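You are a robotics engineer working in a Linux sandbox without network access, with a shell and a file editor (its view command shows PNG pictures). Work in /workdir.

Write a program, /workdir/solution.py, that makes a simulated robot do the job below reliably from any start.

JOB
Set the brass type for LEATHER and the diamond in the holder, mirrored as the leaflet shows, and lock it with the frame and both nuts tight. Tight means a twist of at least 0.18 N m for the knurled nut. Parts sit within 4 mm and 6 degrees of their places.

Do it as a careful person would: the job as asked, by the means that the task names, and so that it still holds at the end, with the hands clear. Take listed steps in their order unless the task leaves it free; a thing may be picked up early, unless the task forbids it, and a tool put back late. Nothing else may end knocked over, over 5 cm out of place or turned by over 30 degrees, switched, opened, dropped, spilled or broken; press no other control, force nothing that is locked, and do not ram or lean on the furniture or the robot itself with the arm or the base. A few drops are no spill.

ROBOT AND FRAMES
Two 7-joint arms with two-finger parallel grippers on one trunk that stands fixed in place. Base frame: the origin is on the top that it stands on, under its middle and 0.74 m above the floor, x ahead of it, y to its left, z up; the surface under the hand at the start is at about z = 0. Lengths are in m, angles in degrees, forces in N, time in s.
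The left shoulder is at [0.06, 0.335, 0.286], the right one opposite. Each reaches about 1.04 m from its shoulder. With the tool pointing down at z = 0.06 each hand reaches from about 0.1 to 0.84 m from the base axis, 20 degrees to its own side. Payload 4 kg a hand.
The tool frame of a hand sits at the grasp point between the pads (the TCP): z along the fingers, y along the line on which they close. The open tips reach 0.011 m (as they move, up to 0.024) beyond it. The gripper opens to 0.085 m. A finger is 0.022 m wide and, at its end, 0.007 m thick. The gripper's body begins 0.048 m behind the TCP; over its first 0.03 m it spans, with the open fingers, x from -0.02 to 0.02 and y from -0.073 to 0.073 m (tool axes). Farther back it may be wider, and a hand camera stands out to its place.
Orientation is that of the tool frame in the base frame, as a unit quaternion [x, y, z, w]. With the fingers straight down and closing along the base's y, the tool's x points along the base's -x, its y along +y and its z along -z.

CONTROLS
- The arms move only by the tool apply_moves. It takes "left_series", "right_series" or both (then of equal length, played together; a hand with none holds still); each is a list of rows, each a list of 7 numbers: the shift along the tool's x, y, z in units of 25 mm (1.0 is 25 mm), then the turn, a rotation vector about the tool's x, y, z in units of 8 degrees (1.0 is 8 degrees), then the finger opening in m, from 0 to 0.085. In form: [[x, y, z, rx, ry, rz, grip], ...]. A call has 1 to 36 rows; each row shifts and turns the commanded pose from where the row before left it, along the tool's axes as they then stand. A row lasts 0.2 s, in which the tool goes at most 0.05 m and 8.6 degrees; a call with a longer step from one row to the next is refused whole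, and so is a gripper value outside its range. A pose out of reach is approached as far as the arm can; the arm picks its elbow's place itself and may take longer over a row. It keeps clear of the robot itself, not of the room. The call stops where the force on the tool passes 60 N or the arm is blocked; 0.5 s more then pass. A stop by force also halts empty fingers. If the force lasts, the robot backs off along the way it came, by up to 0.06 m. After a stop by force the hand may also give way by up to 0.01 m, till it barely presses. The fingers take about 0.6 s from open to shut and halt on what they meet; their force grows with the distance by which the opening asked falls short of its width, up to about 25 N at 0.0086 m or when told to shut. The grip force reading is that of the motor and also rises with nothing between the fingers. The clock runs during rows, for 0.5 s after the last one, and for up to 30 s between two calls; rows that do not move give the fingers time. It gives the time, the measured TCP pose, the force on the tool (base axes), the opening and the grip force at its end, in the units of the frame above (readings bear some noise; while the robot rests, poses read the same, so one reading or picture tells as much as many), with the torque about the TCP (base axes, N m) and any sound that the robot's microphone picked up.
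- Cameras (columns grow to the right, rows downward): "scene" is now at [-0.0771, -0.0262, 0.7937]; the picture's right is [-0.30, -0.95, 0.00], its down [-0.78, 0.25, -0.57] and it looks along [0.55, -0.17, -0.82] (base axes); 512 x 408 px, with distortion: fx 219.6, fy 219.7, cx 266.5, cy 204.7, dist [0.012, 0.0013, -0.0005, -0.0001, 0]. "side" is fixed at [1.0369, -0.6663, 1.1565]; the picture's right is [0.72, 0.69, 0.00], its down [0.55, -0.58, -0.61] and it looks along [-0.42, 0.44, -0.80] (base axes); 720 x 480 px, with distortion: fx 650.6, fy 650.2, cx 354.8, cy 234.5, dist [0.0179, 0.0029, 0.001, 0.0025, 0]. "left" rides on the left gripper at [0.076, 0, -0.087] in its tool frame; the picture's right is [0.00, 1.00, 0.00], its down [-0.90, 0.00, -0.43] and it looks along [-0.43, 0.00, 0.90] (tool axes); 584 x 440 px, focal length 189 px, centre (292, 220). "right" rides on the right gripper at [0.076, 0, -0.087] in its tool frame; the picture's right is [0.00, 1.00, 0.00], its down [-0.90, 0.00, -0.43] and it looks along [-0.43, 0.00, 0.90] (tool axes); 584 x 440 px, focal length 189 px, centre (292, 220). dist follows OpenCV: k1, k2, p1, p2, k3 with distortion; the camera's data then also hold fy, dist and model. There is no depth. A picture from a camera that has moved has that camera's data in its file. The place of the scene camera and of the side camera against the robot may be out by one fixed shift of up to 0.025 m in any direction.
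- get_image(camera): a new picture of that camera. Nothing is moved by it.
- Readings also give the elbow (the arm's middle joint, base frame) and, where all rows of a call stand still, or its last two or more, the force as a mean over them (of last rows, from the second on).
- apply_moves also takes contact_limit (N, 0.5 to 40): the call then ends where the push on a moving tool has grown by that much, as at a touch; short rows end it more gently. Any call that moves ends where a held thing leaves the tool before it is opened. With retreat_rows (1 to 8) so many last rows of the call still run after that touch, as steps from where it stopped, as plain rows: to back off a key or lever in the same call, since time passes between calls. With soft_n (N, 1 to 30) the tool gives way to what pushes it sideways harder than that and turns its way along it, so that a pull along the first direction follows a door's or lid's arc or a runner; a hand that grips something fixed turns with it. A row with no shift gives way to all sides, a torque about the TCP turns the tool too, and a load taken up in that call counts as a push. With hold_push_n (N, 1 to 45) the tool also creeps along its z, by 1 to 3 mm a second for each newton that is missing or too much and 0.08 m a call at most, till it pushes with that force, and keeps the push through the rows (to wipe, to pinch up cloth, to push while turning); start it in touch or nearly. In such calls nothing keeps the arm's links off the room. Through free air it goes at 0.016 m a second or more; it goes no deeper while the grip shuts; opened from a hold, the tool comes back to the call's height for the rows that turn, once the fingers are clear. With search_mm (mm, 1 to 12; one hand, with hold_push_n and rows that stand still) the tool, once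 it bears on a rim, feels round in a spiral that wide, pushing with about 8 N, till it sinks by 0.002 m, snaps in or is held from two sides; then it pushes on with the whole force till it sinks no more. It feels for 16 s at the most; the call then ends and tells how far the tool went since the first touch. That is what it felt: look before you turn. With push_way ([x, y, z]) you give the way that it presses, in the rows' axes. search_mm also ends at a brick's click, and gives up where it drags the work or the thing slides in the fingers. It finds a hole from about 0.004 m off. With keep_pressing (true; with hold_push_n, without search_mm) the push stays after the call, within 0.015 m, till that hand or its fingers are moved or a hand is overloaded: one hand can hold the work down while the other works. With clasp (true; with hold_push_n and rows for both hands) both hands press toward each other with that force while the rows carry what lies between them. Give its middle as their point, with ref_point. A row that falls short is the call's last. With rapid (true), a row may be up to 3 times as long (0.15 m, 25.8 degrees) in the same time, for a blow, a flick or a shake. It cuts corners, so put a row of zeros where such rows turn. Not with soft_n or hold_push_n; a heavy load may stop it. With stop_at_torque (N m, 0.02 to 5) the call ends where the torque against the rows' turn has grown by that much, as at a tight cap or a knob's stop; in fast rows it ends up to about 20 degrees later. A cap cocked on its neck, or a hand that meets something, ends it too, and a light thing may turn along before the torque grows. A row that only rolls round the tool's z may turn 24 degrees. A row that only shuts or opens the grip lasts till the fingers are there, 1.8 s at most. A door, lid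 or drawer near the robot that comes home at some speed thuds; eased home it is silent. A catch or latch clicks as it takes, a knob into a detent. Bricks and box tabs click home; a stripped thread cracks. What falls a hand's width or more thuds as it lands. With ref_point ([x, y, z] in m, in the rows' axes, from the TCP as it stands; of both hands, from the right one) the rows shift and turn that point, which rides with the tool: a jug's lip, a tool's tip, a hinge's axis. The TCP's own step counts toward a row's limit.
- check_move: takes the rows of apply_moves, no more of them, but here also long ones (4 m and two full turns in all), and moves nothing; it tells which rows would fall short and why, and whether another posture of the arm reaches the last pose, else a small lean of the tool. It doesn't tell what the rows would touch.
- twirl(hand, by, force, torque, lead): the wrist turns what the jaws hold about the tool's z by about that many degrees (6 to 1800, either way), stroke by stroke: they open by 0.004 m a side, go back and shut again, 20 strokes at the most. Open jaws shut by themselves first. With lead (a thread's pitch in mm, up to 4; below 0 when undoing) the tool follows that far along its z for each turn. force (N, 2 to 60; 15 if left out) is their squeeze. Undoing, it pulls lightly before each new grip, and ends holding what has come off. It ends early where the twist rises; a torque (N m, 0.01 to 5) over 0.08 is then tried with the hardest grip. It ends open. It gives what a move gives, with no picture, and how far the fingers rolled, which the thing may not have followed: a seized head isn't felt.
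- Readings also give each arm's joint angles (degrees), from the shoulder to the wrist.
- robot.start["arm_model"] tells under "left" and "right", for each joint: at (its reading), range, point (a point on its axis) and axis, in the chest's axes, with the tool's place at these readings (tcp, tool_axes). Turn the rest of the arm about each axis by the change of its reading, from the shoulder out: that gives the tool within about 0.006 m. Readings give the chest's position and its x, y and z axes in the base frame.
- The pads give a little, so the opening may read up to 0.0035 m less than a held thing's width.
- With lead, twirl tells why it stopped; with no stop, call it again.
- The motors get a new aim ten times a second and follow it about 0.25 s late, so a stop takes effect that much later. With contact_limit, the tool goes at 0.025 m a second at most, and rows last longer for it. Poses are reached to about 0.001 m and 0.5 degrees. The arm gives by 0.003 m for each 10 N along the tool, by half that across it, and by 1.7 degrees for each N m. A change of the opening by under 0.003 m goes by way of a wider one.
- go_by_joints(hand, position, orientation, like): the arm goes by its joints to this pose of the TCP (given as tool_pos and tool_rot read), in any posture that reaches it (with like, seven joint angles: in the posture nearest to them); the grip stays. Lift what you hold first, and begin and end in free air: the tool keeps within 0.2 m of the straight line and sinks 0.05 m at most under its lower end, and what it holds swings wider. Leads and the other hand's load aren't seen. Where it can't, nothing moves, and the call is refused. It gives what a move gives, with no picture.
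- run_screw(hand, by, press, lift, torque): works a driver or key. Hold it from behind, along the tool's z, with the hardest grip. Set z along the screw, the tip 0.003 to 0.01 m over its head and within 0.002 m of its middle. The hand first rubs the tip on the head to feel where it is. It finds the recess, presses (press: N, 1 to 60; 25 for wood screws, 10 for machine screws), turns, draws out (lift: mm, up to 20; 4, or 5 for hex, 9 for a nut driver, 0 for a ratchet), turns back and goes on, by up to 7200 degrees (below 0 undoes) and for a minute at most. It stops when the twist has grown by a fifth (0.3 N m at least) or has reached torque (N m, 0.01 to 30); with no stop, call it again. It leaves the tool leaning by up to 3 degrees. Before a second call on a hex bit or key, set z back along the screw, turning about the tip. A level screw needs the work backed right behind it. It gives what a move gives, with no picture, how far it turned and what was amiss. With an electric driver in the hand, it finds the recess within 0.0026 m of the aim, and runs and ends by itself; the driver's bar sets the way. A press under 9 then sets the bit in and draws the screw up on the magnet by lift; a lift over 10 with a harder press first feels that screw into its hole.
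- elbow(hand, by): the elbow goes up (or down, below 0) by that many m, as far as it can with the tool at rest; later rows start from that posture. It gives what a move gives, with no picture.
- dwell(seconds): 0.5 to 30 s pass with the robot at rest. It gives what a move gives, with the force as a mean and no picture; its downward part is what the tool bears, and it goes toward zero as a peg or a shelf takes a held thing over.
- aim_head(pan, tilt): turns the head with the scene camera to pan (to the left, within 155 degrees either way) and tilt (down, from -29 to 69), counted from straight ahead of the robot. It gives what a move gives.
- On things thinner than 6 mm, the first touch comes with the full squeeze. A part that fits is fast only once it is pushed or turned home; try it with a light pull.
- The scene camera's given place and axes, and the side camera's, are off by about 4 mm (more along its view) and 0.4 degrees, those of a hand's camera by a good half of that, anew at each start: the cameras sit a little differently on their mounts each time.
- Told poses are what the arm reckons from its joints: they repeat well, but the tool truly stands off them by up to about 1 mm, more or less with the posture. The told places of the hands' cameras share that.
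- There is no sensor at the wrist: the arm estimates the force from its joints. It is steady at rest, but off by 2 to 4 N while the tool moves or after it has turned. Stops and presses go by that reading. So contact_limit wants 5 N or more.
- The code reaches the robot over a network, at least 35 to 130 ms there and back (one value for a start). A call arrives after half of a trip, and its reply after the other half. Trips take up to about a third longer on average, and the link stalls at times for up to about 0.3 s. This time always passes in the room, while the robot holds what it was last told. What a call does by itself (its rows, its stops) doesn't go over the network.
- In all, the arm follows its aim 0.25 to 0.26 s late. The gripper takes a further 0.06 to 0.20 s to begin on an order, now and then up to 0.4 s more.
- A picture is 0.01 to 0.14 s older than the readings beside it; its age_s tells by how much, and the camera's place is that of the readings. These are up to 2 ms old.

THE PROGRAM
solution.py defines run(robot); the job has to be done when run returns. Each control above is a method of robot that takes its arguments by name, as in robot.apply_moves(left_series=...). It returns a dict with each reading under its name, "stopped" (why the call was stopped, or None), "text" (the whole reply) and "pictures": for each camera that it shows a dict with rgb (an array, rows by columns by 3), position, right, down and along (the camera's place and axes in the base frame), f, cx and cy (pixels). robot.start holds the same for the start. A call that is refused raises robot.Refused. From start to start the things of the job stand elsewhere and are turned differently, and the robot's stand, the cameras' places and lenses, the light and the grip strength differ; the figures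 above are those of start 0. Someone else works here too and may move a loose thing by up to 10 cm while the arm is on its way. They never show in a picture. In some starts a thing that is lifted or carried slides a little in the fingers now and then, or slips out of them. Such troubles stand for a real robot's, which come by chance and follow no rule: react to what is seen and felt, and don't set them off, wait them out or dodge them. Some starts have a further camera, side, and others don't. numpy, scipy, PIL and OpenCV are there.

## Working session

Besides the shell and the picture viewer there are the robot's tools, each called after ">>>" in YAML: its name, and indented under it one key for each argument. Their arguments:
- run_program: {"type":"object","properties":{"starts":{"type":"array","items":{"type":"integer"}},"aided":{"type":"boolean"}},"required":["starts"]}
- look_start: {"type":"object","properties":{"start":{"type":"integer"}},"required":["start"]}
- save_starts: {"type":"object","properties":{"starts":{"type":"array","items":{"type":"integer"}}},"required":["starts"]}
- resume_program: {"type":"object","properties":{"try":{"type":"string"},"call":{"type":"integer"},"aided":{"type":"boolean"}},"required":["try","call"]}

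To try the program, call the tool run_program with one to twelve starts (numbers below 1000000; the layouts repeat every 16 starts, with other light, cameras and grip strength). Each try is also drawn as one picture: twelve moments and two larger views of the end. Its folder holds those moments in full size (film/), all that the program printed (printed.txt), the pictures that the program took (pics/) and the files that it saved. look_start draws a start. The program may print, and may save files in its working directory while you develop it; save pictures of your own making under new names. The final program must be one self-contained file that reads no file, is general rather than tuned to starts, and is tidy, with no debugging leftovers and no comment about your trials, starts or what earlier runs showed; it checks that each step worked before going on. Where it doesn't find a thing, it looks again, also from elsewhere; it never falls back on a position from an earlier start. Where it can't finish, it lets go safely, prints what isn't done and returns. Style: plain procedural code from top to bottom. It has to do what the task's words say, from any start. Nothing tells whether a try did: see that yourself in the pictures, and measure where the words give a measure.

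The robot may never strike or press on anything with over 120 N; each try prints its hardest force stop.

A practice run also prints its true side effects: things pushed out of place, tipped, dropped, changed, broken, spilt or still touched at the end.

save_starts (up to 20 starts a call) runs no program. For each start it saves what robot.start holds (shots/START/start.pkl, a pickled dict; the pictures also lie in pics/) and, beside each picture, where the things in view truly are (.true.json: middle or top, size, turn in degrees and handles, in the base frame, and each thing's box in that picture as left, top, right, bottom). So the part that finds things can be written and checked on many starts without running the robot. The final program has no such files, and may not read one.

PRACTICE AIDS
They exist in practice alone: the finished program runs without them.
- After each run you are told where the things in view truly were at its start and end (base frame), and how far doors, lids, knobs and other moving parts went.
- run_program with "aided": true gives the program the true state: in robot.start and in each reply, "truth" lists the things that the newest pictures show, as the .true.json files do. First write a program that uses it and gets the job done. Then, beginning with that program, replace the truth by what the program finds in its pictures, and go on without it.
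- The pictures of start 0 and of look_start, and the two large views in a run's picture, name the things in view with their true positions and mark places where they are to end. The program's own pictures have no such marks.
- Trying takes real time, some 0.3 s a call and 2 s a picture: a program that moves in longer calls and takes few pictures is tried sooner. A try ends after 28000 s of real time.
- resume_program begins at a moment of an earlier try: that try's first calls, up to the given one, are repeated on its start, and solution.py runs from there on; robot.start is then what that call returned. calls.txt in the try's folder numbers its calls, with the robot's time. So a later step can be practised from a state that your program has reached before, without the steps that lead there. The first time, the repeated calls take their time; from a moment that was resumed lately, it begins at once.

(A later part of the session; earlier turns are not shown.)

```bash
cd /workdir; cat src/55_brass* src/60_room* src/65_looking*
```

```text
# ---------------------------------------------------------------- fitting brass parts by their looks

COMPASS = turn(Z, np.arange(0, 360, 22.5))[:, :2, 0]
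SLIDING = np.eye(6)[[0, 1, 5]]
# A reading with less doubt than the first is sure, one with more than the second is worthless.
SURE, HOPELESS = 0.14, 0.28
# What else than an upright type a brass thing may be: the kinds, their ways to rest, how many guesses are followed up.
OTHER_STANCES = ((["nut"], NUT_RESTS[:2], 2), (["nut"], NUT_RESTS[2:], 3), ("DLTAN", TYPE_RESTS, 6))


def cut_out(view, point, radius=0.03):
    """The square of a view around a point, or None where the view shows too little of it."""
    centre = project(view, point)
    size = np.abs(project(view, point + radius * np.vstack([np.eye(3), -np.eye(3)])) - centre).max()
    low = np.maximum(centre - size, 0).astype(int)
    high = np.minimum(centre + size + 1, view["rgb"].shape[1::-1]).astype(int)
    if size > 120 or (high - low).min() < size * 1.3:
        return None
    window = np.s_[low[1]:high[1], low[0]:high[0]]
    patch = {name: view[name] for name in ("pose", "f", "bend")}
    patch.update({name: materials(view)[name][window] for name in ("brass", "wood", "table")})
    grey = cv2.GaussianBlur(view["rgb"][window][..., :2].mean(2), (0, 0), 0.5)
    return dict(patch, centre=view["centre"] - low, grey=grey * np.exp(-view["table"][2]),
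                free=view["free"][window].astype(np.float32))


def render(patch, kind, pose):
    """How much of each pixel a part covers, how much its dark face, and how much its letter."""
    rows, columns = patch["grey"].shape
    canvas = np.zeros((3 * rows, 3 * columns, 3), np.uint8)
    height = local(pose, patch["pose"][0])[2]
    shapes = [(points, paint) for points, paint, side in SHAPES[kind] if side == 0 or side * height > 0.012]
    pixels = project(patch, place(pose, np.vstack([points for points, _ in shapes])))
    pixels, done = np.round((3 * pixels + 1) * 16).astype(np.int32), 0
    for points, paint in shapes:
        cv2.fillConvexPoly(canvas, cv2.convexHull(pixels[done:done + len(points)]), paint, shift=4)
        done += len(points)
    drawn = cv2.resize(canvas, (columns, rows), interpolation=cv2.INTER_AREA).astype(np.float32) / 255
    return cv2.split(cv2.GaussianBlur(drawn, (5, 5), 0.85))


def misfit(patch, kind, pose, outline):
    """Pixel by pixel, how the patch differs from a part's outline (weighted) and face; and the part's area.

    Brass that is some way from the part is taken for a neighbour.
    """
    cover, face, letter = render(patch, kind, pose)
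    near = np.minimum(8 * cv2.GaussianBlur(cover, (0, 0), 3), 1)
    errors = outline * (patch["brass"] - cover) * near * (1 - face) ** 2
    inner = face ** 3 * patch["free"]
    if inner.sum() > 5:
        share = letter / np.maximum(face, 0.01)
        dark, light = ((patch["grey"] * inner * part).sum() / ((inner * part).sum() + 1e-3)
                       for part in ((1 - share) ** 4, share ** 4))
        dark = min(dark, 0.45)
        errors = errors + inner * (np.clip((patch["grey"] - dark) / max(light - dark, 0.25), -0.2, 1.2) - share)
    return (errors * patch["free"]).ravel(), ((cover if outline else face) * patch["free"]).sum()


def fit_looks(patches, kind, pose, axes, rounds=4, outline=1.0):
    """Improve a part's pose along and about some axes, rows of (shift, turn); gives it with the misfit left."""
    def moved(values):
        shift, spin = np.split(values @ axes, 2)
        return pose[0] + shift / 1000, Rotation.from_rotvec(3 * spin, degrees=True).as_matrix() @ pose[1]

    def errors(values):
        return np.concatenate([misfit(patch, kind, moved(values), outline)[0] for patch in patches])

    values, now = np.zeros(len(axes)), errors(np.zeros(len(axes)))
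    for _ in range(rounds):
        slope = np.array([errors(values + step) - errors(values - step) for step in 0.35 * np.eye(len(axes))]) / 0.7
        step = np.clip(-np.linalg.solve(slope @ slope.T + 0.02 * np.eye(len(axes)), slope @ now), -1.5, 1.5)
        trials = [(errors(values + size * step), size) for size in (0.6, 1.2, 2.4)]
        better, size = min(trials, key=lambda trial: trial[0] @ trial[0])
        if better @ better >= now @ now:
            break
        values, now = values + size * step, better
    return moved(values)


def badness(patches, kind, pose, outline=1.0):
    """The squared misfit of a part as a share of its area: near 0 where it explains the patches."""
    pairs = [misfit(patch, kind, pose, outline) for patch in patches]
    return np.mean([(errors @ errors + 3) / (area + 3) for errors, area in pairs])


def face_template(letter, yaw):
    """A type's letter and the mask of its face, as they lie on a level grid."""
    camera = {"pose": (Z + 0.0115 * Z, turn(X, 180)), "f": 1 / FACE_STEP, "bend": 0, "centre": np.array([18, 18]),
              "grey": np.zeros((37, 37))}
    _, face, stroke = (layer[::-1] for layer in render(camera, letter, flat_pose(0, 0, 0, yaw)))
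    return stroke / np.maximum(face, 0.01), (face > 0.6).astype(np.float32)


FACE_STEP = 0.0008
FACES = {(letter, yaw): face_template(letter, yaw) for letter in TYPE_WIDTHS for yaw in range(0, 360, 10)}


def face_guesses(patches, point, floors):
    """Upright types (kind, pose, floor) whose faces are most like what shows near a point."""
    guesses = []
    for floor in floors:
        cells = level_grid(point, 0.027, FACE_STEP) + (floor + 0.0235) * Z
        table = sum(sample(patch["table"], project(patch, cells)) for patch in patches) / len(patches)
        top = sum(sample(np.log(patch["grey"] + 0.25), project(patch, cells)) for patch in patches)
        for (letter, yaw), (stroke, face) in FACES.items():
            score = cv2.matchTemplate(top - top.mean(), stroke, cv2.TM_CCOEFF_NORMED, mask=face)
            score = np.nan_to_num(score, posinf=0) - 2 * cv2.matchTemplate(table, face / face.sum(), cv2.TM_CCORR)
            row, column = np.unravel_index(score.argmax(), score.shape)
            pose = flat_pose(*cells[row + 18, column + 18, :2], floor + 0.012, yaw)
            guesses.append((-score.max(), letter, pose, floor))
    guesses.sort(key=lambda guess: guess[0])
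    return [guess[1:] for letter in TYPE_WIDTHS for guess in [each for each in guesses if each[1] == letter][:4]]


def blob_of(patch, point, halved):
    """The pixels of the brass thing nearest to a point, or of its nearer half; None if there is none."""
    brass = (patch["brass"] * patch["free"] > 0.45).astype(np.uint8)
    count, labels, stats, _ = cv2.connectedComponentsWithStats(cv2.dilate(brass, np.ones((3, 3), np.uint8)))
    blobs = [np.argwhere((labels == label) & (brass > 0))[:, ::-1] for label in range(1, count)
             if stats[label, cv2.CC_STAT_AREA] > brass.size / 40]
    if halved:
        lengthwise = [(blob - blob.mean(0)) @ np.linalg.eigh(np.cov(blob.T))[1][:, 1] for blob in blobs]
        blobs = [blob[side * along > 0] for blob, along in zip(blobs, lengthwise) for side in (1, -1)]
    return min(blobs, key=lambda blob: np.linalg.norm(blob.mean(0) - project(patch, point)), default=None)


def centred(views, point, halved):
    """The middle of the brass thing near a point, and the patches and blobs that show it.

    A view in which the brass glares, and so shows much less of its colour than in the others, is left out.
    """
    for _ in range(3):
        found = [(patch, blob) for view in views
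                 if (patch := cut_out(view, point)) and (blob := blob_of(patch, point, halved)) is not None]
        middles = [on_plane(patch, (blob.min(0) + blob.max(0)) / 2, point[2]) for patch, blob in found]
        point = np.mean(middles or [point], 0)
    found.sort(key=lambda pair: -len(pair[1]))
    return point, [pair for rank, pair in enumerate(found) if rank < 2 or len(pair[1]) > 0.4 * len(found[0][1])]


def resting_guesses(patch, blob, floors, kinds, rests):
    """Resting poses (kind, pose, floor) whose outlines are most like that of a blob."""
    extent = (blob @ COMPASS.T).max(0) + 0.4
    guesses = []
    for kind, floor, rest in itertools.product(kinds, floors, rests):
        axes = turn(Z, [0] if kind == "nut" and abs(rest[2, 2]) > 0.9 else np.arange(0, 360, 12)) @ rest
        outlines = OUTLINES[kind] @ np.swapaxes(axes, 1, 2)
        middle = on_plane(patch, blob.mean(0), floor - outlines[0, :, 2].min())
        slope = COMPASS @ (project(patch, middle + 0.001 * np.array([X, Y])) - project(patch, middle)).T * 1000
        errors = extent - (project(patch, middle + outlines) @ COMPASS.T).max(1)
        shifts = errors @ np.linalg.pinv(slope).T
        left = np.std(errors - shifts @ slope.T, axis=1) + 0.5 * np.abs(errors.mean(1))
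        guesses += [(left[i], kind, (middle + np.append(shifts[i], 0), axes[i]), floor) for i in np.argsort(left)[:8]]
    return [guess[1:] for guess in sorted(guesses, key=lambda guess: guess[0])[:70]]


def refined(patches, guesses, count, outline):
    """So many of the best guesses that are unlike each other, fitted to the patches: (doubt, kind, pose, floor)."""
    readings = []
    for kind, pose, floor in sorted(guesses, key=lambda guess: badness(patches, *guess[:2], outline)):
        alike = [other for other in readings if (kind, floor) == (other[1], other[3])]
        if len(readings) < count and all(angle_between(pose[1], other[2][1]) > 20 for other in alike):
            pose = fit_looks(patches, kind, pose, SLIDING, 3, outline)
            ring = pose[0] * [1, 1, 0] + disc(0.024, floor)
            wood = np.mean([sample(patch["wood"], project(patch, ring[None]), 0.5) for patch in patches])
            unlikely = 0.1 * ramp(abs(wood - (floor == BOARD_TOP)), 0.4, 0.8) + 0.02 * (abs(pose[1][2, 2]) < 0.9)
            readings.append((badness(patches, kind, pose) + unlikely, kind, pose, floor))
    return readings


def recognise(views, point, floors):
    """The likeliest readings (doubt, kind, pose, floor) of the brass thing near a point, the best first.

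    It is tried as an upright type, then as a nut or a lying type, and then as one of two things that touch.
    """
    readings = []
    for halved in (False, True):
        middle, found = centred(views, point, halved)
        patches = [patch for patch, _ in found]
        if len(found) > 1 and all(reading[0] > SURE for reading in readings):
            readings += refined(patches, face_guesses(patches, middle, floors), 4, 0.0)
        if len(found) > 1 and all(reading[0] > SURE for reading in readings):
            for kinds, rests, count in OTHER_STANCES:
                guesses = [guess for pair in found[:2] for guess in resting_guesses(*pair, floors, kinds, rests)]
                readings += refined(patches, guesses, count, 1.0)
    return sorted(readings, key=lambda reading: reading[0])


# ---------------------------------------------------------------- the room

def room_obstacles(holder, leaflet):
    """The table with its far corners, the wall behind the leaflet, the leaflet on its stand and the holder."""
    shoulder = max(local(holder, point)[1] for point in SHOULDERS.values())
    wall = max(local(holder, place(leaflet, (0, 0.19, 0)))[1], shoulder + 0.085)
    return [block(holder, (-3, -3, -1), (3, 3, 0)), block(holder, (-3, wall, 0), (3, 3, 3)),
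            block(holder, (-1, wall - 0.17, 0), (-0.5, wall, 0.13)),
            block(holder, (0.5, wall - 0.17, 0), (1, wall, 0.13)),
            block((leaflet[0], leaflet[1] @ turn(X, -27)), (-0.215, -0.004, -0.01), (0.215, 0.03, 0.302)),
            block(leaflet, (-0.215, 0.13, 0), (0.215, 0.2, 0.265)),
            block(holder, (-0.158, -0.013, 0), (0.158, 0.013, 0.008)),
            block(holder, (-0.135, -0.04, 0), (0.135, 0.04, 0.01)),
            block(holder, (-0.125, -0.024, 0), (0.125, 0.024, 0.031))] + [
        rod(place(holder, (x, 0, 0.03)), place(holder, (x, 0, 0.047)), 0.003) for x in STUDS]


def find_holder_and_leaflet(views):
    """The poses of the holder, its y toward the leaflet, and of the leaflet's lower edge; None if they do not show."""
    score, x, y, yaw = match_pattern(views, HOLDER_PATTERN, (0.45, 0), 0.5, 0.006, range(0, 180, 6))
    if score < 0.6:
        return None
    _, x, y, yaw = match_pattern(views, HOLDER_PATTERN, (x, y), 0.02, 0.002, yaw + np.arange(-6, 7))
    yaws = [yaw + side + skew for side in (0, 180) for skew in range(-20, 21, 4)]
    score, *leaflet = match_pattern(views, LEAFLET_PATTERN, (x, y), 0.45, 0.006, yaws)
    if score < 0.6:
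        return None
    leaflet = flat_pose(*leaflet[:2], 0, leaflet[2])
    return flat_pose(x, y, 0, yaw + 180 * (local(flat_pose(x, y, 0, yaw), leaflet[0])[1] < 0)), leaflet


# ---------------------------------------------------------------- looking for things

# The heights at which a loose frame may lie, and those at which the holder and what is in it may bear a part.
FRAME_HEIGHTS = (0.0235, 0.0115, 0.0025, 0.0345, 0.0515)
HOLDER_FLOORS = (0.0, 0.010, 0.024, 0.031, 0.037, 0.043, 0.048)
WORK_AREA, HOLDER_AREA = np.array([0.7, 0.4]), np.array([0.145, 0.05])
# Ways to look at a place: the tool's lean and the slant of the line of sight.
LOOKING_LEANS = ((0, 0), (20, 10), (35, 22), (45, 30), (55, 38))


def look(job, hand):
    """A view from a hand's camera, with the fingers left out."""
    view = make_view(job.robot.get_image(camera=hand)["pictures"][hand], job.camera_error[hand])
    view["tool"] = compose(view["told"], inverse(CAMERA_MOUNT))
    fingers = [place(view["tool"], hull) for hull in hand_hulls(job.reading[hand + "_width"])]
    view["free"] = ~hull_mask(view, fingers, 2 if job.camera_error[hand].any() else 7)
    view["table"] = table_colour(view, job.table.get(hand, table_colour(view)))
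    job.table.setdefault(hand, view["table"])
    return view


def camera_at(point, axes):
    """The pose of a tool with given axes whose camera is at a point."""
    return point - axes @ CAMERA_MOUNT[0], axes


def calibrate(job, hand):
    """Learn from the holder how a hand's camera sits on its mount, and where that arm finds the holder."""
    views = []
    for height in (0.272, 0.31):
        for yaw, along in ((90, 0.06), (90, -0.06), (0, 0.05), (-90, 0)):
            tools = [(abs(skew) / 20, job.holder[1] @ tool_down(yaw + skew)) for skew in (0, -20, 20, -40, 40)]
            middle = place(job.holder, (along, 0, height))
            if go_to_best(job, hand, [(cost, [camera_at(middle + 0.015 * axes[:, 0], axes)]) for cost, axes in tools]):
                views.append(look(job, hand))
        if len(views) >= 3:
            holder, error, share = fit_camera(views, job.holder)
            if share > 0.6:
                job.holder_for[hand], job.camera_error[hand] = holder, error
                return True
    return False


def look_down(job, point, height, spread=0.0, across=None):
    """Views of a point from above, by whichever hand gets there: one, or three from places so far around.

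    Across is the yaw of a long thing that had best run along the picture's width.
    """
    choices = []
    for yaw, (lean, slant) in itertools.product(range(0, 360, 30), LOOKING_LEANS):
        sight = turn(Z, yaw) @ turn(Y, -slant) @ Z
        middle = camera_at(point + (height + 0.02 * bool(lean)) * sight / sight[2], tool_down(yaw, lean))
        around = turn(Z, yaw + (180 if lean else 0) + np.array([-110, 0, 110])) @ (spread * X)
        lengthwise = 0 if across is None else np.cos(np.radians(yaw - across)) ** 2
        for size in (1.0, 0.6) if spread else (0.0,):
            poses = [shifted(middle, size * shift) for shift in around]
            choices.append((lean / 20 + 4 * lengthwise - 6 * size, poses if spread else poses[:1]))
    for hand in job.hands:
        poses = go_to_best(job, hand, choices)
        if poses:
            if job.grip[hand] < WIDE_OPEN:
                set_grip(job, hand, WIDE_OPEN)
            return [look(job, hand)] + [look(job, hand) for pose in poses[1:] if glide(job, hand, pose)]
    return []


def on_holder(job, point):
    return (np.abs(local(job.holder, point)[:2]) < HOLDER_AREA).all()


def over_table(job, view):
    """The pixels of a view that look at the table."""
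    pixels = np.dstack(np.meshgrid(*map(np.arange, view["free"].shape[::-1])))
    return (np.abs(local(job.holder, on_plane(view, pixels, 0))[..., :2]) < WORK_AREA).all(-1)


def note_spots(job, view):
    """Add to the job's spots the places where a view shows brass that no known thing explains."""
    known = [place(part.pose, OUTLINES[part.kind]) for part in job.parts if not part.held and part.kind != "frame"]
    known.append(place(job.leaflet, corners((-0.22, 0.22), (-0.01, 0.01), (0.01, 0.31)) @ turn(X, -27).T))
    brass = (materials(view)["brass"] > 0.5) & view["free"] & ~hull_mask(view, known, 4)
    joined = cv2.morphologyEx(brass.astype(np.uint8), cv2.MORPH_CLOSE, np.ones((9, 9), np.uint8))
    _, _, stats, centres = cv2.connectedComponentsWithStats(joined)
    for area, centre in zip(stats[1:, cv2.CC_STAT_AREA], centres[1:]):
        point = on_plane(view, centre, 0.016)
        if on_holder(job, on_plane(view, centre, 0.036)):
            point = on_plane(view, centre, 0.036)
        size = area * (local(view["pose"], point)[2] / view["f"]) ** 2
        steep = unit(view["pose"][0] - point)[2] > 0.6
        fresh = all(np.linalg.norm(point - other) > 0.03 for other in job.spots + job.dismissed)
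        on_table = (np.abs(local(job.holder, point)[:2]) < WORK_AREA).all()
        on_leaflet = abs(local(job.leaflet, point)[0]) < 0.22 and local(job.leaflet, point)[1] > 0
        if 5e-5 < size < 3e-3 and steep and fresh and on_table and not on_leaflet:
            job.spots.append(point)


def find_boards(job):
    """The wooden boards that show in the overview, as obstacles."""
    cells, boards = level_grid(job.holder[0], 0.7, 0.003), []
    wood = top_view(job.overview, "wood", BOARD_TOP, cells)[0] > 0.5
    wood &= (np.abs(local(job.holder, cells)[..., :2]) > [0.16, 0.06]).any(-1)
    wood = cv2.morphologyEx(wood.astype(np.uint8), cv2.MORPH_OPEN, np.ones((5, 5), np.uint8))
    count, labels = cv2.connectedComponents(cv2.dilate(wood, np.ones((25, 25), np.uint8)))
    for label in range(1, count):
        (x, y), size, yaw = cv2.minAreaRect(cells[(labels == label) & (wood > 0), :2].astype(np.float32))
        if 0.1 < min(size) and max(size) < 0.3:
            half = np.array(size) / 2 + 0.003
            boards.append(block(flat_pose(x, y, 0, yaw), (*-half, 0), (*half, BOARD_TOP - 0.001)))
    return boards


def survey(job):
    """Look over the whole table from above, each time from other places, and note what may be a part."""
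    draw = np.random.default_rng(job.surveys)
    scatter = 0.05 * min(job.surveys, 1)
    job.surveys, job.overview, job.dismissed = job.surveys + 1, [], []
    for x, y in ((-0.42, 0.12), (-0.42, -0.14), (-0.14, -0.14), (0.14, -0.14), (0.4, -0.14), (0.4, 0.12), (0.14, 0.1),
                 (-0.14, 0.1)):
        point = place(job.holder, (x, y, 0)) + draw.uniform(-scatter, scatter, 3) * [1, 1, 0]
        job.overview += look_down(job, point, 0.3)
    job.boards = find_boards(job) or job.boards
    for view in job.overview:
        note_spots(job, view)


def new_part(job, kind, pose, doubt):
    if kind in TYPE_WIDTHS and pose[1][2, 2] > 0.9:
        pose = aligned(kind, pose, job.holder[1])
    job.parts.append(SimpleNamespace(kind=kind, pose=pose, doubt=doubt, held=False, tight=False))


def forget(job, parts):
    job.parts = [part for part in job.parts if not any(part is other for other in parts)]


def hide_neighbours(job, view, point):
    """Leave the known brass parts out of a view, but for any that is right at a point."""
    known = [place(part.pose, OUTLINES[part.kind]) for part in job.parts
             if part.kind != "frame" and np.linalg.norm(part.pose[0] - point) > 0.005]
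    return dict(view, free=view["free"] & (~hull_mask(view, known, 1) | hull_mask(view, [point + disc(0.008, 0)], 0)))


def identify(job, point):
    """Look closely at a spot and add the brass part that is there, if any, to the job's parts."""
    floors = HOLDER_FLOORS if on_holder(job, point) else (0.0, BOARD_TOP)
    point = np.append(point[:2], np.mean(floors) + 0.011)
    views = look_down(job, point, 0.155, spread=0.08)
    readings = recognise([hide_neighbours(job, view, point) for view in views], point, floors)
    doubt, kind, pose, _ = readings[0] if readings else (1, None, None, None)
    if doubt > HOPELESS or any(np.linalg.norm(part.pose[0] - pose[0]) < 0.008 for part in job.parts):
        job.dismissed.append(point)
        return
    new_part(job, kind, pose, doubt)
    for view in views:
        note_spots(job, view)


def identify_all(job):
    """Identify all noted spots, the nearest first."""
    while job.spots:
        here = tool_pose(job, job.hands[0])[0]
        job.spots.sort(key=lambda point: -np.linalg.norm(point - here))
        spot = job.spots.pop()
        if all(np.linalg.norm(part.pose[0] - spot) > 0.014 for part in job.parts if part.kind != "frame"):
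            identify(job, spot)


def match_frame(views, centre, half, step, yaws):
    """The level pose near a centre at which the views look most like the frame, and its score."""
    score, x, y, yaw, height = max(
        (*match_pattern(views, [(material, height, patches) for material, patches in FRAME_PATTERN],
                        centre, half, step, yaws), height) for height in (0.008, 0.026, 0.045))
    return flat_pose(x, y, height - 0.0025, yaw), score


def fit_frame(views, guess):
    """The frame's pose, level on something known or else aslant, and the share of its outline that agrees.

    Being dark, the frame seems a little smaller, and so a little lower, than it is.
    """
    guess = match_frame(views, guess[0], 0.04, 0.002, yaw_of(guess[1]) + np.arange(-8, 9))[0]
    pose, share = max((fit_outline(views, changed(guess, [0], along), ANY_WAY) for along in (0, -15, 15)),
                      key=lambda fit: fit[1])
    pitch, roll = np.abs(np.degrees(np.arcsin(pose[1][2, :2])))
    heights = [height for height in FRAME_HEIGHTS if -0.002 < height - pose[0][2] < 0.004]
    if heights and pitch < 1.5 and roll < 10:
        return flat_pose(*pose[0][:2], heights[0], yaw_of(pose[1])), share
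    return shifted(fit_edges(views, pose, FRAME_EDGES, ANY_WAY, (2, 1.5, 1.5))[0], 0.001 * Z), share


def find_frame(job, views):
    """Add the locking frame to the job's parts if it shows on the table in the views and bears a closer look."""
    views = [dict(view, free=view["free"] & over_table(job, view)) for view in views]
    guess, score = match_frame(views, job.holder[0], 0.55, 0.006, range(0, 180, 5))
    close = look_down(job, guess[0], 0.21, spread=0.06, across=yaw_of(guess[1])) if score > 0.66 else []
    pose, share = fit_frame(close, guess) if close else (guess, 0)
    if share > 0.75:
        new_part(job, "frame", pose, 1 - share)
        if pose[0][2] == FRAME_HEIGHTS[0]:
            job.room += [block(pose, (x - 0.008, -0.04, -0.02), (x + 0.008, 0.04, -0.0025)) for x in (-0.065, 0.065)]
```

```bash
cd /workdir; cat src/70_grasps* src/80_handling*
```

```text
# ---------------------------------------------------------------- choosing how to take a part and where to put it

HOVER, PAD_HALF, FINGER_PLAY, BAR_PLAY = 0.055, 0.011, 0.018, 0.012
FRAME_BAR, BAR_MIDDLE = corners((-0.011, 0.011), (-0.0056, 0.0056), (-0.0025, 0.0025)), 0.0163
GRIP_MIDDLES = {"nut": 0.0055 * Z, "frame": 0 * Z}


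def is_upright(part):
    return part.kind == "frame" or part.pose[1][2, 2] > 0.95


def part_line(part):
    """Points along the length of a part, in its own frame; those of a small part all lie at its middle."""
    return np.outer(np.linspace(-1, 1, 9), X) * 0.105 * (part.kind == "frame")


def make_grasp(part, axes, ends=(), turned=None, spare=0.002, along=0.0, bar=0):
    """The grasp of a part by a tool with given axes: the pads go deep, but spare some height above its underside.

    Ends are further limits for the pads, as (direction, distance) in the part's frame; turned is how the part
    will stand when put down; along shifts the grasp along the part's x; bar is the side of the frame's window
    on which alone it is held.
    """
    inner, outline = part.pose[1].T @ axes, FRAME_BAR if bar else OUTLINES[part.kind]
    width, ends = np.ptp(outline @ inner[:, 1]), list(ends)
    opening = width + (BAR_PLAY if bar else FINGER_PLAY)
    if part.kind in TYPE_WIDTHS and abs(inner[1, 1]) > 0.9:
        width = BODY_DEPTH
        ends.append((-Z, 0.0035))
    for stance in [part.pose[1]] + ([] if turned is None else [turned]):
        down = -Z if part.kind == "frame" else -stance[2]
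        ends.append((down, (outline @ down).max() - spare))
    tips = GRIP_MIDDLES.get(part.kind, 0.003 * Z) + 0.009 * inner[:, 2] + along * X
    for direction, distance in ends:
        tips = tips - direction * max(tips @ direction + PAD_HALF * abs(inner[:, 0] @ direction) - distance, 0)
    tool = tips + bar * BAR_MIDDLE * Y - tip_reach(width) * inner[:, 2], inner
    return SimpleNamespace(hold=inverse(tool), width=width, opening=opening, turned=turned)


def closing_yaws(part):
    """The tool's yaws at which the pads lie against a part's faces; for a lying part, those across its z come first."""
    axes = part.pose[1]
    if abs(axes[2, 2]) < 0.7:
        return np.degrees(np.arctan2(axes[1, 2], axes[0, 2])) + np.array([0, 180, 90, 270])
    return yaw_of(axes) + np.arange(0, 360, 20 if part.kind == "nut" else 90)


def frame_grasps(part, shifts=(0,), bars=(0,), sides=(0, 4, -4, 8, -8)):
    """Grasps across the frame or one of its bars, each with its cost, at some distances from its middle."""
    grasps = []
    for yaw, lean, side, spare, along, bar in itertools.product((0, 180), (0, -15, 15, 25, 35, 42, 50), sides,
                                                                (-0.002, 0.0012), shifts, bars):
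        axes = part.pose[1] @ turn(Z, yaw) @ turn(X, side) @ tool_down(0, lean)
        cost = abs(lean) / 40 + min((side / 5) ** 2, 3) + 40 * abs(along) + 500 * spare + 3 * abs(bar)
        grasps.append((cost, make_grasp(part, axes, spare=spare, along=along, bar=bar)))
    return grasps


def setting_grasps(part):
    """Grasps, each with its cost, with which an upright part can go straight to its seat."""
    if not is_upright(part):
        return []
    if part.kind == "frame":
        return frame_grasps(part)
    if part.kind == "nut":
        return [(0, make_grasp(part, tool_down(yaw), [(-Z, 0)])) for yaw in closing_yaws(part)]
    ends = [(-Z, 0.001), (X, TYPE_WIDTHS[part.kind] / 2 - 0.001)]
    return [(0, make_grasp(part, tool_down(yaw), ends)) for yaw in closing_yaws(part)[::2]]


def turning_grasps(part):
    """Grasps with which a part that is not upright is turned toward upright, about the line between the pads."""
    if is_upright(part):
        return []
    grasps = []
    yaws = closing_yaws(part)[:2] if abs(part.pose[1][2, 2]) < 0.7 else closing_yaws(part)
    for yaw, share, low in itertools.product(yaws, (1.0, 0.9), (-40, -33, -26)):
        face = turn(Z, -yaw) @ part.pose[1][:, 2]
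        tilt = np.degrees(np.arctan2(face[0], face[2]))
        for step in share * np.array([-90, 90] if abs(tilt) > 150 else [np.clip(tilt, -92, 92)]):
            lean, later = (low, low + step) if step > 0 else (low - step, low)
            turned = tool_down(yaw, later) @ tool_down(yaw, lean).T @ part.pose[1]
            grasps.append((20 * (1 - share), make_grasp(part, tool_down(yaw, lean), turned=turned)))
    return grasps


def moving_grasps(part):
    """Grasps with which a part is only moved to a handier place; the shallow ones keep above a board's edge."""
    if part.kind == "frame":
        return (frame_grasps(part, shifts=(0, -0.015, 0.015, -0.03, 0.03))
                + frame_grasps(part, bars=(1, -1), sides=(0, 8, -8, 15, -15, 22, -22)))
    return setting_grasps(part) + [
            (abs(lean) / 30 + abs(side) / 5 + 400 * spare,
             make_grasp(part, turn(Z, yaw) @ turn(X, side) @ tool_down(0, lean), spare=spare))
            for yaw in closing_yaws(part) for lean in (0, 15, -15, -25, -35, 30, 40, 50, 60) for side in (0, 10, -10)
            for spare in ([0.002] if is_upright(part) else [0.002, 0.0095])]


def tool_for(pose, hold):
    return compose(pose, inverse(hold))


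def above(tool, distance=HOVER):
    """A tool's pose drawn back from a grasp, halfway between upward and backward."""
    return shifted(tool, distance * unit(Z - tool[1][:, 2]))


def reach_for(job, hand, tool, opening, obstacles):
    """The (cost, joint angles) from which the open hand goes straight to a grasp, or None."""
    balls, way = hand_balls(opening), np.array([above(tool, share * HOVER)[0] for share in (0, 0.2, 0.5, 1)])
    gap = hand_gaps((way, tool[1]), balls, obstacles[1:]).min()
    if gap < 0.001 or place(tool, balls[:, :3])[:, 2].min() < 0 or hand_gaps(tool, balls[-5:], obstacles) < 0.004:
        return None
    found = best_posture(hand, joints_of(job, hand), [above(tool), tool], obstacles)
    return found and (found[0] + 1.5 * ramp(gap, 0.008, 0.001), found[1])


def takeable(job, part, grasps, pose):
    """Those of the grasps that some hand can make with a part at a pose: (cost, hand, grasp, joint angles above it)."""
    found = []
    for hand in job.hands:
        obstacles = obstacles_for(job, hand, part)
        for cost, grasp in grasps:
            reach = reach_for(job, hand, tool_for(pose, grasp.hold), grasp.opening, obstacles)
            if reach:
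                found.append((cost + reach[0] + 3 * (hand != job.hands[0]), hand, grasp, reach[1]))
    return sorted(found, key=lambda choice: choice[0])


def approaches(job, hand, now, grasp, goals, obstacles):
    """Those of some (cost, pose) to which a held part can be brought: (cost, pose, joint angles above it)."""
    found, balls = [], hand_balls(grasp.width)
    for cost, pose in goals:
        tool = tool_for(pose, grasp.hold)
        posture = best_posture(hand, now, [shifted(tool, HOVER * Z), tool], obstacles)
        if posture:
            way = np.linspace(now, posture[1], 12)
            gap = min(hand_gaps(arm_pose(hand, way)[2], balls, obstacles).min(), arm_gaps(hand, way, obstacles).min())
            risk = 10 * exposure(job, hand, way).max() + 3 * ramp(gap, 0.01, -0.05)
            found.append((cost + posture[0] + abs(posture[1][6]) / 100 + risk, pose, posture[1]))
    return sorted(found, key=lambda each: each[0])


def seat_goals(job, hand, kind, seat):
    """The poses in which a part may go into its seat; a type's pads have to keep off its neighbour."""
    yaws = {"nut": range(0, 360, 30), "frame": (0, 180)}.get(kind, (0,))
    return [(0, compose(job.holder_for[hand], changed(seat, [5], yaw))) for yaw in yaws]


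def room_to_rest(job, part, grasp, pose, obstacles):
    """Whether a part at a pose, and the hand that lets go of it, are clear of all things, known or not."""
    things = obstacles[1:] + [rod(spot * [1, 1, 0], spot, 0.016) for spot in job.spots + job.dismissed]
    body, hand = np.c_[part_line(part), np.full(9, 0.05)], hand_balls(grasp.opening)
    return hand_gaps(pose, body, things) > 0 and hand_gaps(tool_for(pose, grasp.hold), hand, things) > 0.01


def resting_goals(job, part, grasp, obstacles):
    """Poses on the bare table near the holder in which a held part can be put down for a new grasp."""
    stance = np.eye(3) if is_upright(part) else part.pose[1] if grasp.turned is None else grasp.turned
    goals = []
    for x, y in itertools.product((0, -0.06, 0.06, -0.12, 0.12, -0.2), (-0.11, -0.16, -0.21, 0.1)):
        if len(goals) < 60:
            middle = place(job.holder, (x, y, -(OUTLINES[part.kind] @ stance[2]).min()))
            poses = [(middle, turn(Z, yaw) @ stance) for yaw in range(0, 360, 30)]
            goals += [(2 * np.hypot(x, y), pose) for pose in poses if room_to_rest(job, part, grasp, pose, obstacles)]
    return goals


def ways_for(job, part, pose, grasps, seat):
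    """Ways to take a part from a pose and bring it to its seat, or without one to the table; the best first."""
    ways = []
    for cost, hand, grasp, joints in takeable(job, part, grasps, pose)[:12]:
        obstacles = obstacles_for(job, hand, part)
        goals = seat_goals(job, hand, part.kind, seat) if seat else resting_goals(job, part, grasp, obstacles)
        ways += [SimpleNamespace(part=part, hand=hand, grasp=grasp, to_seat=bool(seat), start=joints, cost=cost + more,
                                 goal=goal, end=end)
                 for more, goal, end in approaches(job, hand, joints, grasp, goals, obstacles)[:1]]
    return sorted(ways, key=lambda way: way.cost)


def handy(job, part, pose):
    """Whether a part that is put down at a pose can go on from there: to a seat for its kind, or to be turned up."""
    there = SimpleNamespace(kind=part.kind, pose=pose)
    if not is_upright(there):
        return len(takeable(job, part, turning_grasps(there), pose)) > 1
    seats = [seat for kind, seat in SEATS if kind == part.kind]
    return not seats or bool(ways_for(job, part, pose, setting_grasps(there), seats[-1]))


def plan(job, part, seat, skip):
    """How to take a part and where to bring it: to its seat if it has one, else upright, else to a handier place.

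    So many of the best ways as skip says are passed over, as long as there are others.
    """
    ways = ways_for(job, part, part.pose, setting_grasps(part), seat) if seat else []
    for grasps_for in (turning_grasps, moving_grasps):
        if len(ways) <= skip:
            ways += ways_for(job, part, part.pose, grasps_for(part), None)
    return ways[skip % len(ways)] if ways else None


# ---------------------------------------------------------------- taking, carrying and setting a part

# Forces (N) that mean a touch and a part that is caught, and the twist (N m) of a tight nut.
TOUCH, CAUGHT, TIGHT = 9, 20, 0.18
# A nut that is stiff before the first of these rolls is cocked; if free after the second, it has missed its thread.
LEAST_ROLL, MOST_ROLL = 1400, 3600
# How far above its seat a part is still clear of all, and how far above it the hand may be once it has gone in.
CLEAR_HEIGHTS = {**dict.fromkeys(TYPE_WIDTHS, 0.013), "frame": 0.024, "nut": 0.021}
SEATED_HEIGHTS = {**dict.fromkeys(TYPE_WIDTHS, 0.0045), "frame": 0.0055, "nut": 0.0105}


def look_again(job, part, point, far=True):
    """Forget where a part was and look for it at a point, or if it may be far from there, all around it."""
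    forget(job, [part])
    job.dismissed = [spot for spot in job.dismissed if np.linalg.norm(spot[:2] - point[:2]) > 0.12]
    views = look_down(job, point * [1, 1, 0], 0.3, spread=0.08) if far or part.kind == "frame" else []
    for view in views:
        note_spots(job, view)
    if part.kind == "frame":
        find_frame(job, views)
    elif not far:
        identify(job, point)
    identify_all(job)


def sighted(job, view, kind, pose, in_seat=False):
    """A part's pose as it shows in one view; None if it is not about there. In the line only a type's face shows."""
    if kind == "frame":
        seen, share = fit_outline([view], pose, ON_THE_LEVEL)
        if share < 0.7 or np.linalg.norm(seen[0] - pose[0]) > 0.01:
            return None
        return seen if on_holder(job, pose[0]) else fit_edges([view], seen, FRAME_EDGES, ON_THE_LEVEL, (2, 1.5))[0]
    patches, outline = [cut_out(hide_neighbours(job, view, pose[0]), pose[0])], float(not in_seat)
    if not patches[0]:
        return None
    seen = fit_looks(patches, kind, pose, SLIDING[:2] if kind == "nut" else SLIDING, 6, outline)
    if badness(patches, kind, seen, outline) > (0.11 if in_seat else 0.3) or np.linalg.norm(seen[0] - pose[0]) > 0.007:
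        return None
    return seen if pose[1][2, 2] > 0.9 else pose


def take(job, way):
    """Go to a part, make sure of its place, grip it and lift it unless it is caught; True if it hangs in the hand."""
    part, hand, grasp = way.part, way.hand, way.grasp
    set_grip(job, hand, grasp.opening)
    if not go(job, hand, way.start):
        return False
    pose = sighted(job, look(job, hand), part.kind, part.pose)
    if pose:
        part.pose, tool = pose, tool_for(pose, grasp.hold)
        glide(job, hand, above(tool, 0.03))
        if press_toward(job, hand, tool, 0.005) < 0.003:
            part.held = abs(set_grip(job, hand, 0) - grasp.width) < (0.003 if way.to_seat else 0.009)
        lifted = part.held and glide(job, hand, above(tool), 0.005, contact_limit=CAUGHT)
        if still_holds(job, hand, part) and lifted:
            job.load[hand] = np.c_[place(grasp.hold, part_line(part)), np.full(9, 0.024)]
            return True
        part.held = False
        set_grip(job, hand, grasp.opening)
        glide(job, hand, above(tool), 0.01)
    look_again(job, part, part.pose[0])
    return False


def still_holds(job, hand, part):
    """Feel whether a part is still between the fingers."""
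    if part.held and set_grip(job, hand, 0) < 0.006:
        print(f"The {NAMES[part.kind]} slipped out of the fingers.")
        part.held, job.load[hand] = False, NO_LOAD
    return part.held


def press_toward(job, hand, pose, step, beyond=0.0):
    """Move gently to a pose, or so far below it, until something bears the hand; gives how far from it the hand ends.

    The force reading is unsteady, so a touch counts only once the next try gets no further.
    """
    distance = np.inf
    for _ in range(4):
        free = glide(job, hand, shifted(pose, -beyond * Z), step, contact_limit=TOUCH)
        before, distance = distance, np.linalg.norm(tool_pose(job, hand)[0] - pose[0])
        if free or distance < 0.002 or distance > before - 0.001:
            break
    return distance


def let_go(job, hand, part, opening):
    set_grip(job, hand, opening)
    part.held, job.load[hand] = False, NO_LOAD
    glide(job, hand, shifted(job.aim[hand], HOVER * Z))


def put_down(job, hand, part, grasp, pose):
    """Put the held part down at a pose that it hangs over, and see how it has come to rest."""
    tool = tool_for(pose, grasp.hold)
    if press_toward(job, hand, shifted(tool, 0.02 * Z), 0.01) < 0.003:
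        press_toward(job, hand, tool, 0.002, beyond=0.005)
    let_go(job, hand, part, grasp.opening)
    look_again(job, part, pose[0], far=False)


def free_below(job, hand, part, grasp, pose):
    """Look whether the place that the held part hangs over is still free."""
    view = look(job, hand)
    view["free"] &= ~hull_mask(view, [place(compose(view["tool"], grasp.hold), OUTLINES[part.kind])], 10)
    note_spots(job, view)
    return room_to_rest(job, part, grasp, pose, obstacles_for(job, hand))


def put_aside(job, hand, part, grasp):
    """Bring the held part to a free place on the table and say so; else put it straight down, or look for it."""
    for _ in range(3):
        if still_holds(job, hand, part):
            obstacles = obstacles_for(job, hand)
            goals = resting_goals(job, part, grasp, obstacles)
            ends = approaches(job, hand, joints_of(job, hand), grasp, goals, obstacles)
            end = next((end for end in ends[:24] if handy(job, part, end[1])), ends and ends[0])
            if (end and travel(job, hand, end[2]) and still_holds(job, hand, part)
                    and free_below(job, hand, part, grasp, end[1])):
                put_down(job, hand, part, grasp, end[1])
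                return True
    if still_holds(job, hand, part):
        hanging = compose(job.aim[hand], grasp.hold)
        put_down(job, hand, part, grasp, shifted(hanging, -place(hanging, OUTLINES[part.kind])[:, 2].min() * Z))
    else:
        look_again(job, part, (part.pose[0] + 3 * tool_pose(job, hand)[0]) / 4)
    return False


def insert(job, hand, part, tool):
    """Lower the held part into its seat, feeling for the way in; True if it went in, else it is lifted again.

    A type comes down beside its place and slides up to its neighbour.
    """
    clear, sunk, along = CLEAR_HEIGHTS[part.kind], SEATED_HEIGHTS[part.kind], job.holder[1][:, 0]
    aside = -0.005 * along * (part.kind in TYPE_WIDTHS)

    def height():
        return tool_pose(job, hand)[0][2] - tool[0][2]

    def short():
        return along @ (tool[0] - tool_pose(job, hand)[0])

    glide(job, hand, shifted(tool, aside + (clear + 0.02) * Z))
    if press_toward(job, hand, shifted(tool, aside + clear * Z), 0.005) < 0.003 and still_holds(job, hand, part):
        press_toward(job, hand, shifted(tool, clear * Z), 0.003)
        press_toward(job, hand, tool, 0.002, beyond=0.004)
        for _ in range(3):
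            if height() > sunk and still_holds(job, hand, part):
                reply = job.robot.apply_moves(**{hand + "_series": [[0] * 7] * 2}, hold_push_n=10, search_mm=4,
                                              push_way=(-job.aim[hand][1][2]).tolist())
                take_reading(job, hand, reply, None)
                if aside.any() and height() < sunk:
                    press_toward(job, hand, shifted(job.aim[hand], short() * along), 0.002)
        if height() < sunk and (not aside.any() or abs(short()) < 0.003) and still_holds(job, hand, part):
            return True
    glide(job, hand, shifted(job.aim[hand], (HOVER - height()) * Z), 0.005)
    return False


def tighten(job, hand):
    """Run the nut in the hand down its stud; True once it has gone down and twice withstood the twist that is asked.

    After each such stop the pads twist it harder, over several ribs of its knurl if they slip.
    """
    rolled = stops = 0
    for _ in range(8):
        take_reading(job, hand, job.robot.twirl(hand=hand, by=720, lead=1, torque=TIGHT), None)
        rolled += job.reading["fingers rolled"]
        stops = stops + 1 if "torque asked" in (job.reading["stopped"] or "") and rolled > LEAST_ROLL else 0
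        if stops:
            take_reading(job, hand, job.robot.twirl(hand=hand, by=90, torque=2 * TIGHT), None)
        if stops == 2 or rolled > MOST_ROLL:
            break
    return stops == 2


def leave_in_seat(job, hand, part, grasp, pose):
    """Let go of a part that has gone into its seat, a nut once it is tight; True if it stays there."""
    part.tight = part.kind == "nut" and tighten(job, hand)
    let_go(job, hand, part, grasp.width + 0.012)
    part.pose = pose
    if part.kind == "nut":
        seen = part.tight and pose
    else:
        seen = sighted(job, look(job, hand), part.kind, pose, in_seat=True)
    if not seen or not sits_in(part.kind, seen, pose):
        look_again(job, part, pose[0], far=False)
        return False
    part.pose = seen
    return True


def bring(job, way):
    """One go at taking a part to its seat, or to where it can be gripped better; True if it got there."""
    part, hand, grasp = way.part, way.hand, way.grasp
    if not take(job, way):
        return False
    if (way.to_seat and travel(job, hand, way.end) and still_holds(job, hand, part)
            and insert(job, hand, part, tool_for(way.goal, grasp.hold))):
        return leave_in_seat(job, hand, part, grasp, way.goal)
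    return put_aside(job, hand, part, grasp) and not way.to_seat
```

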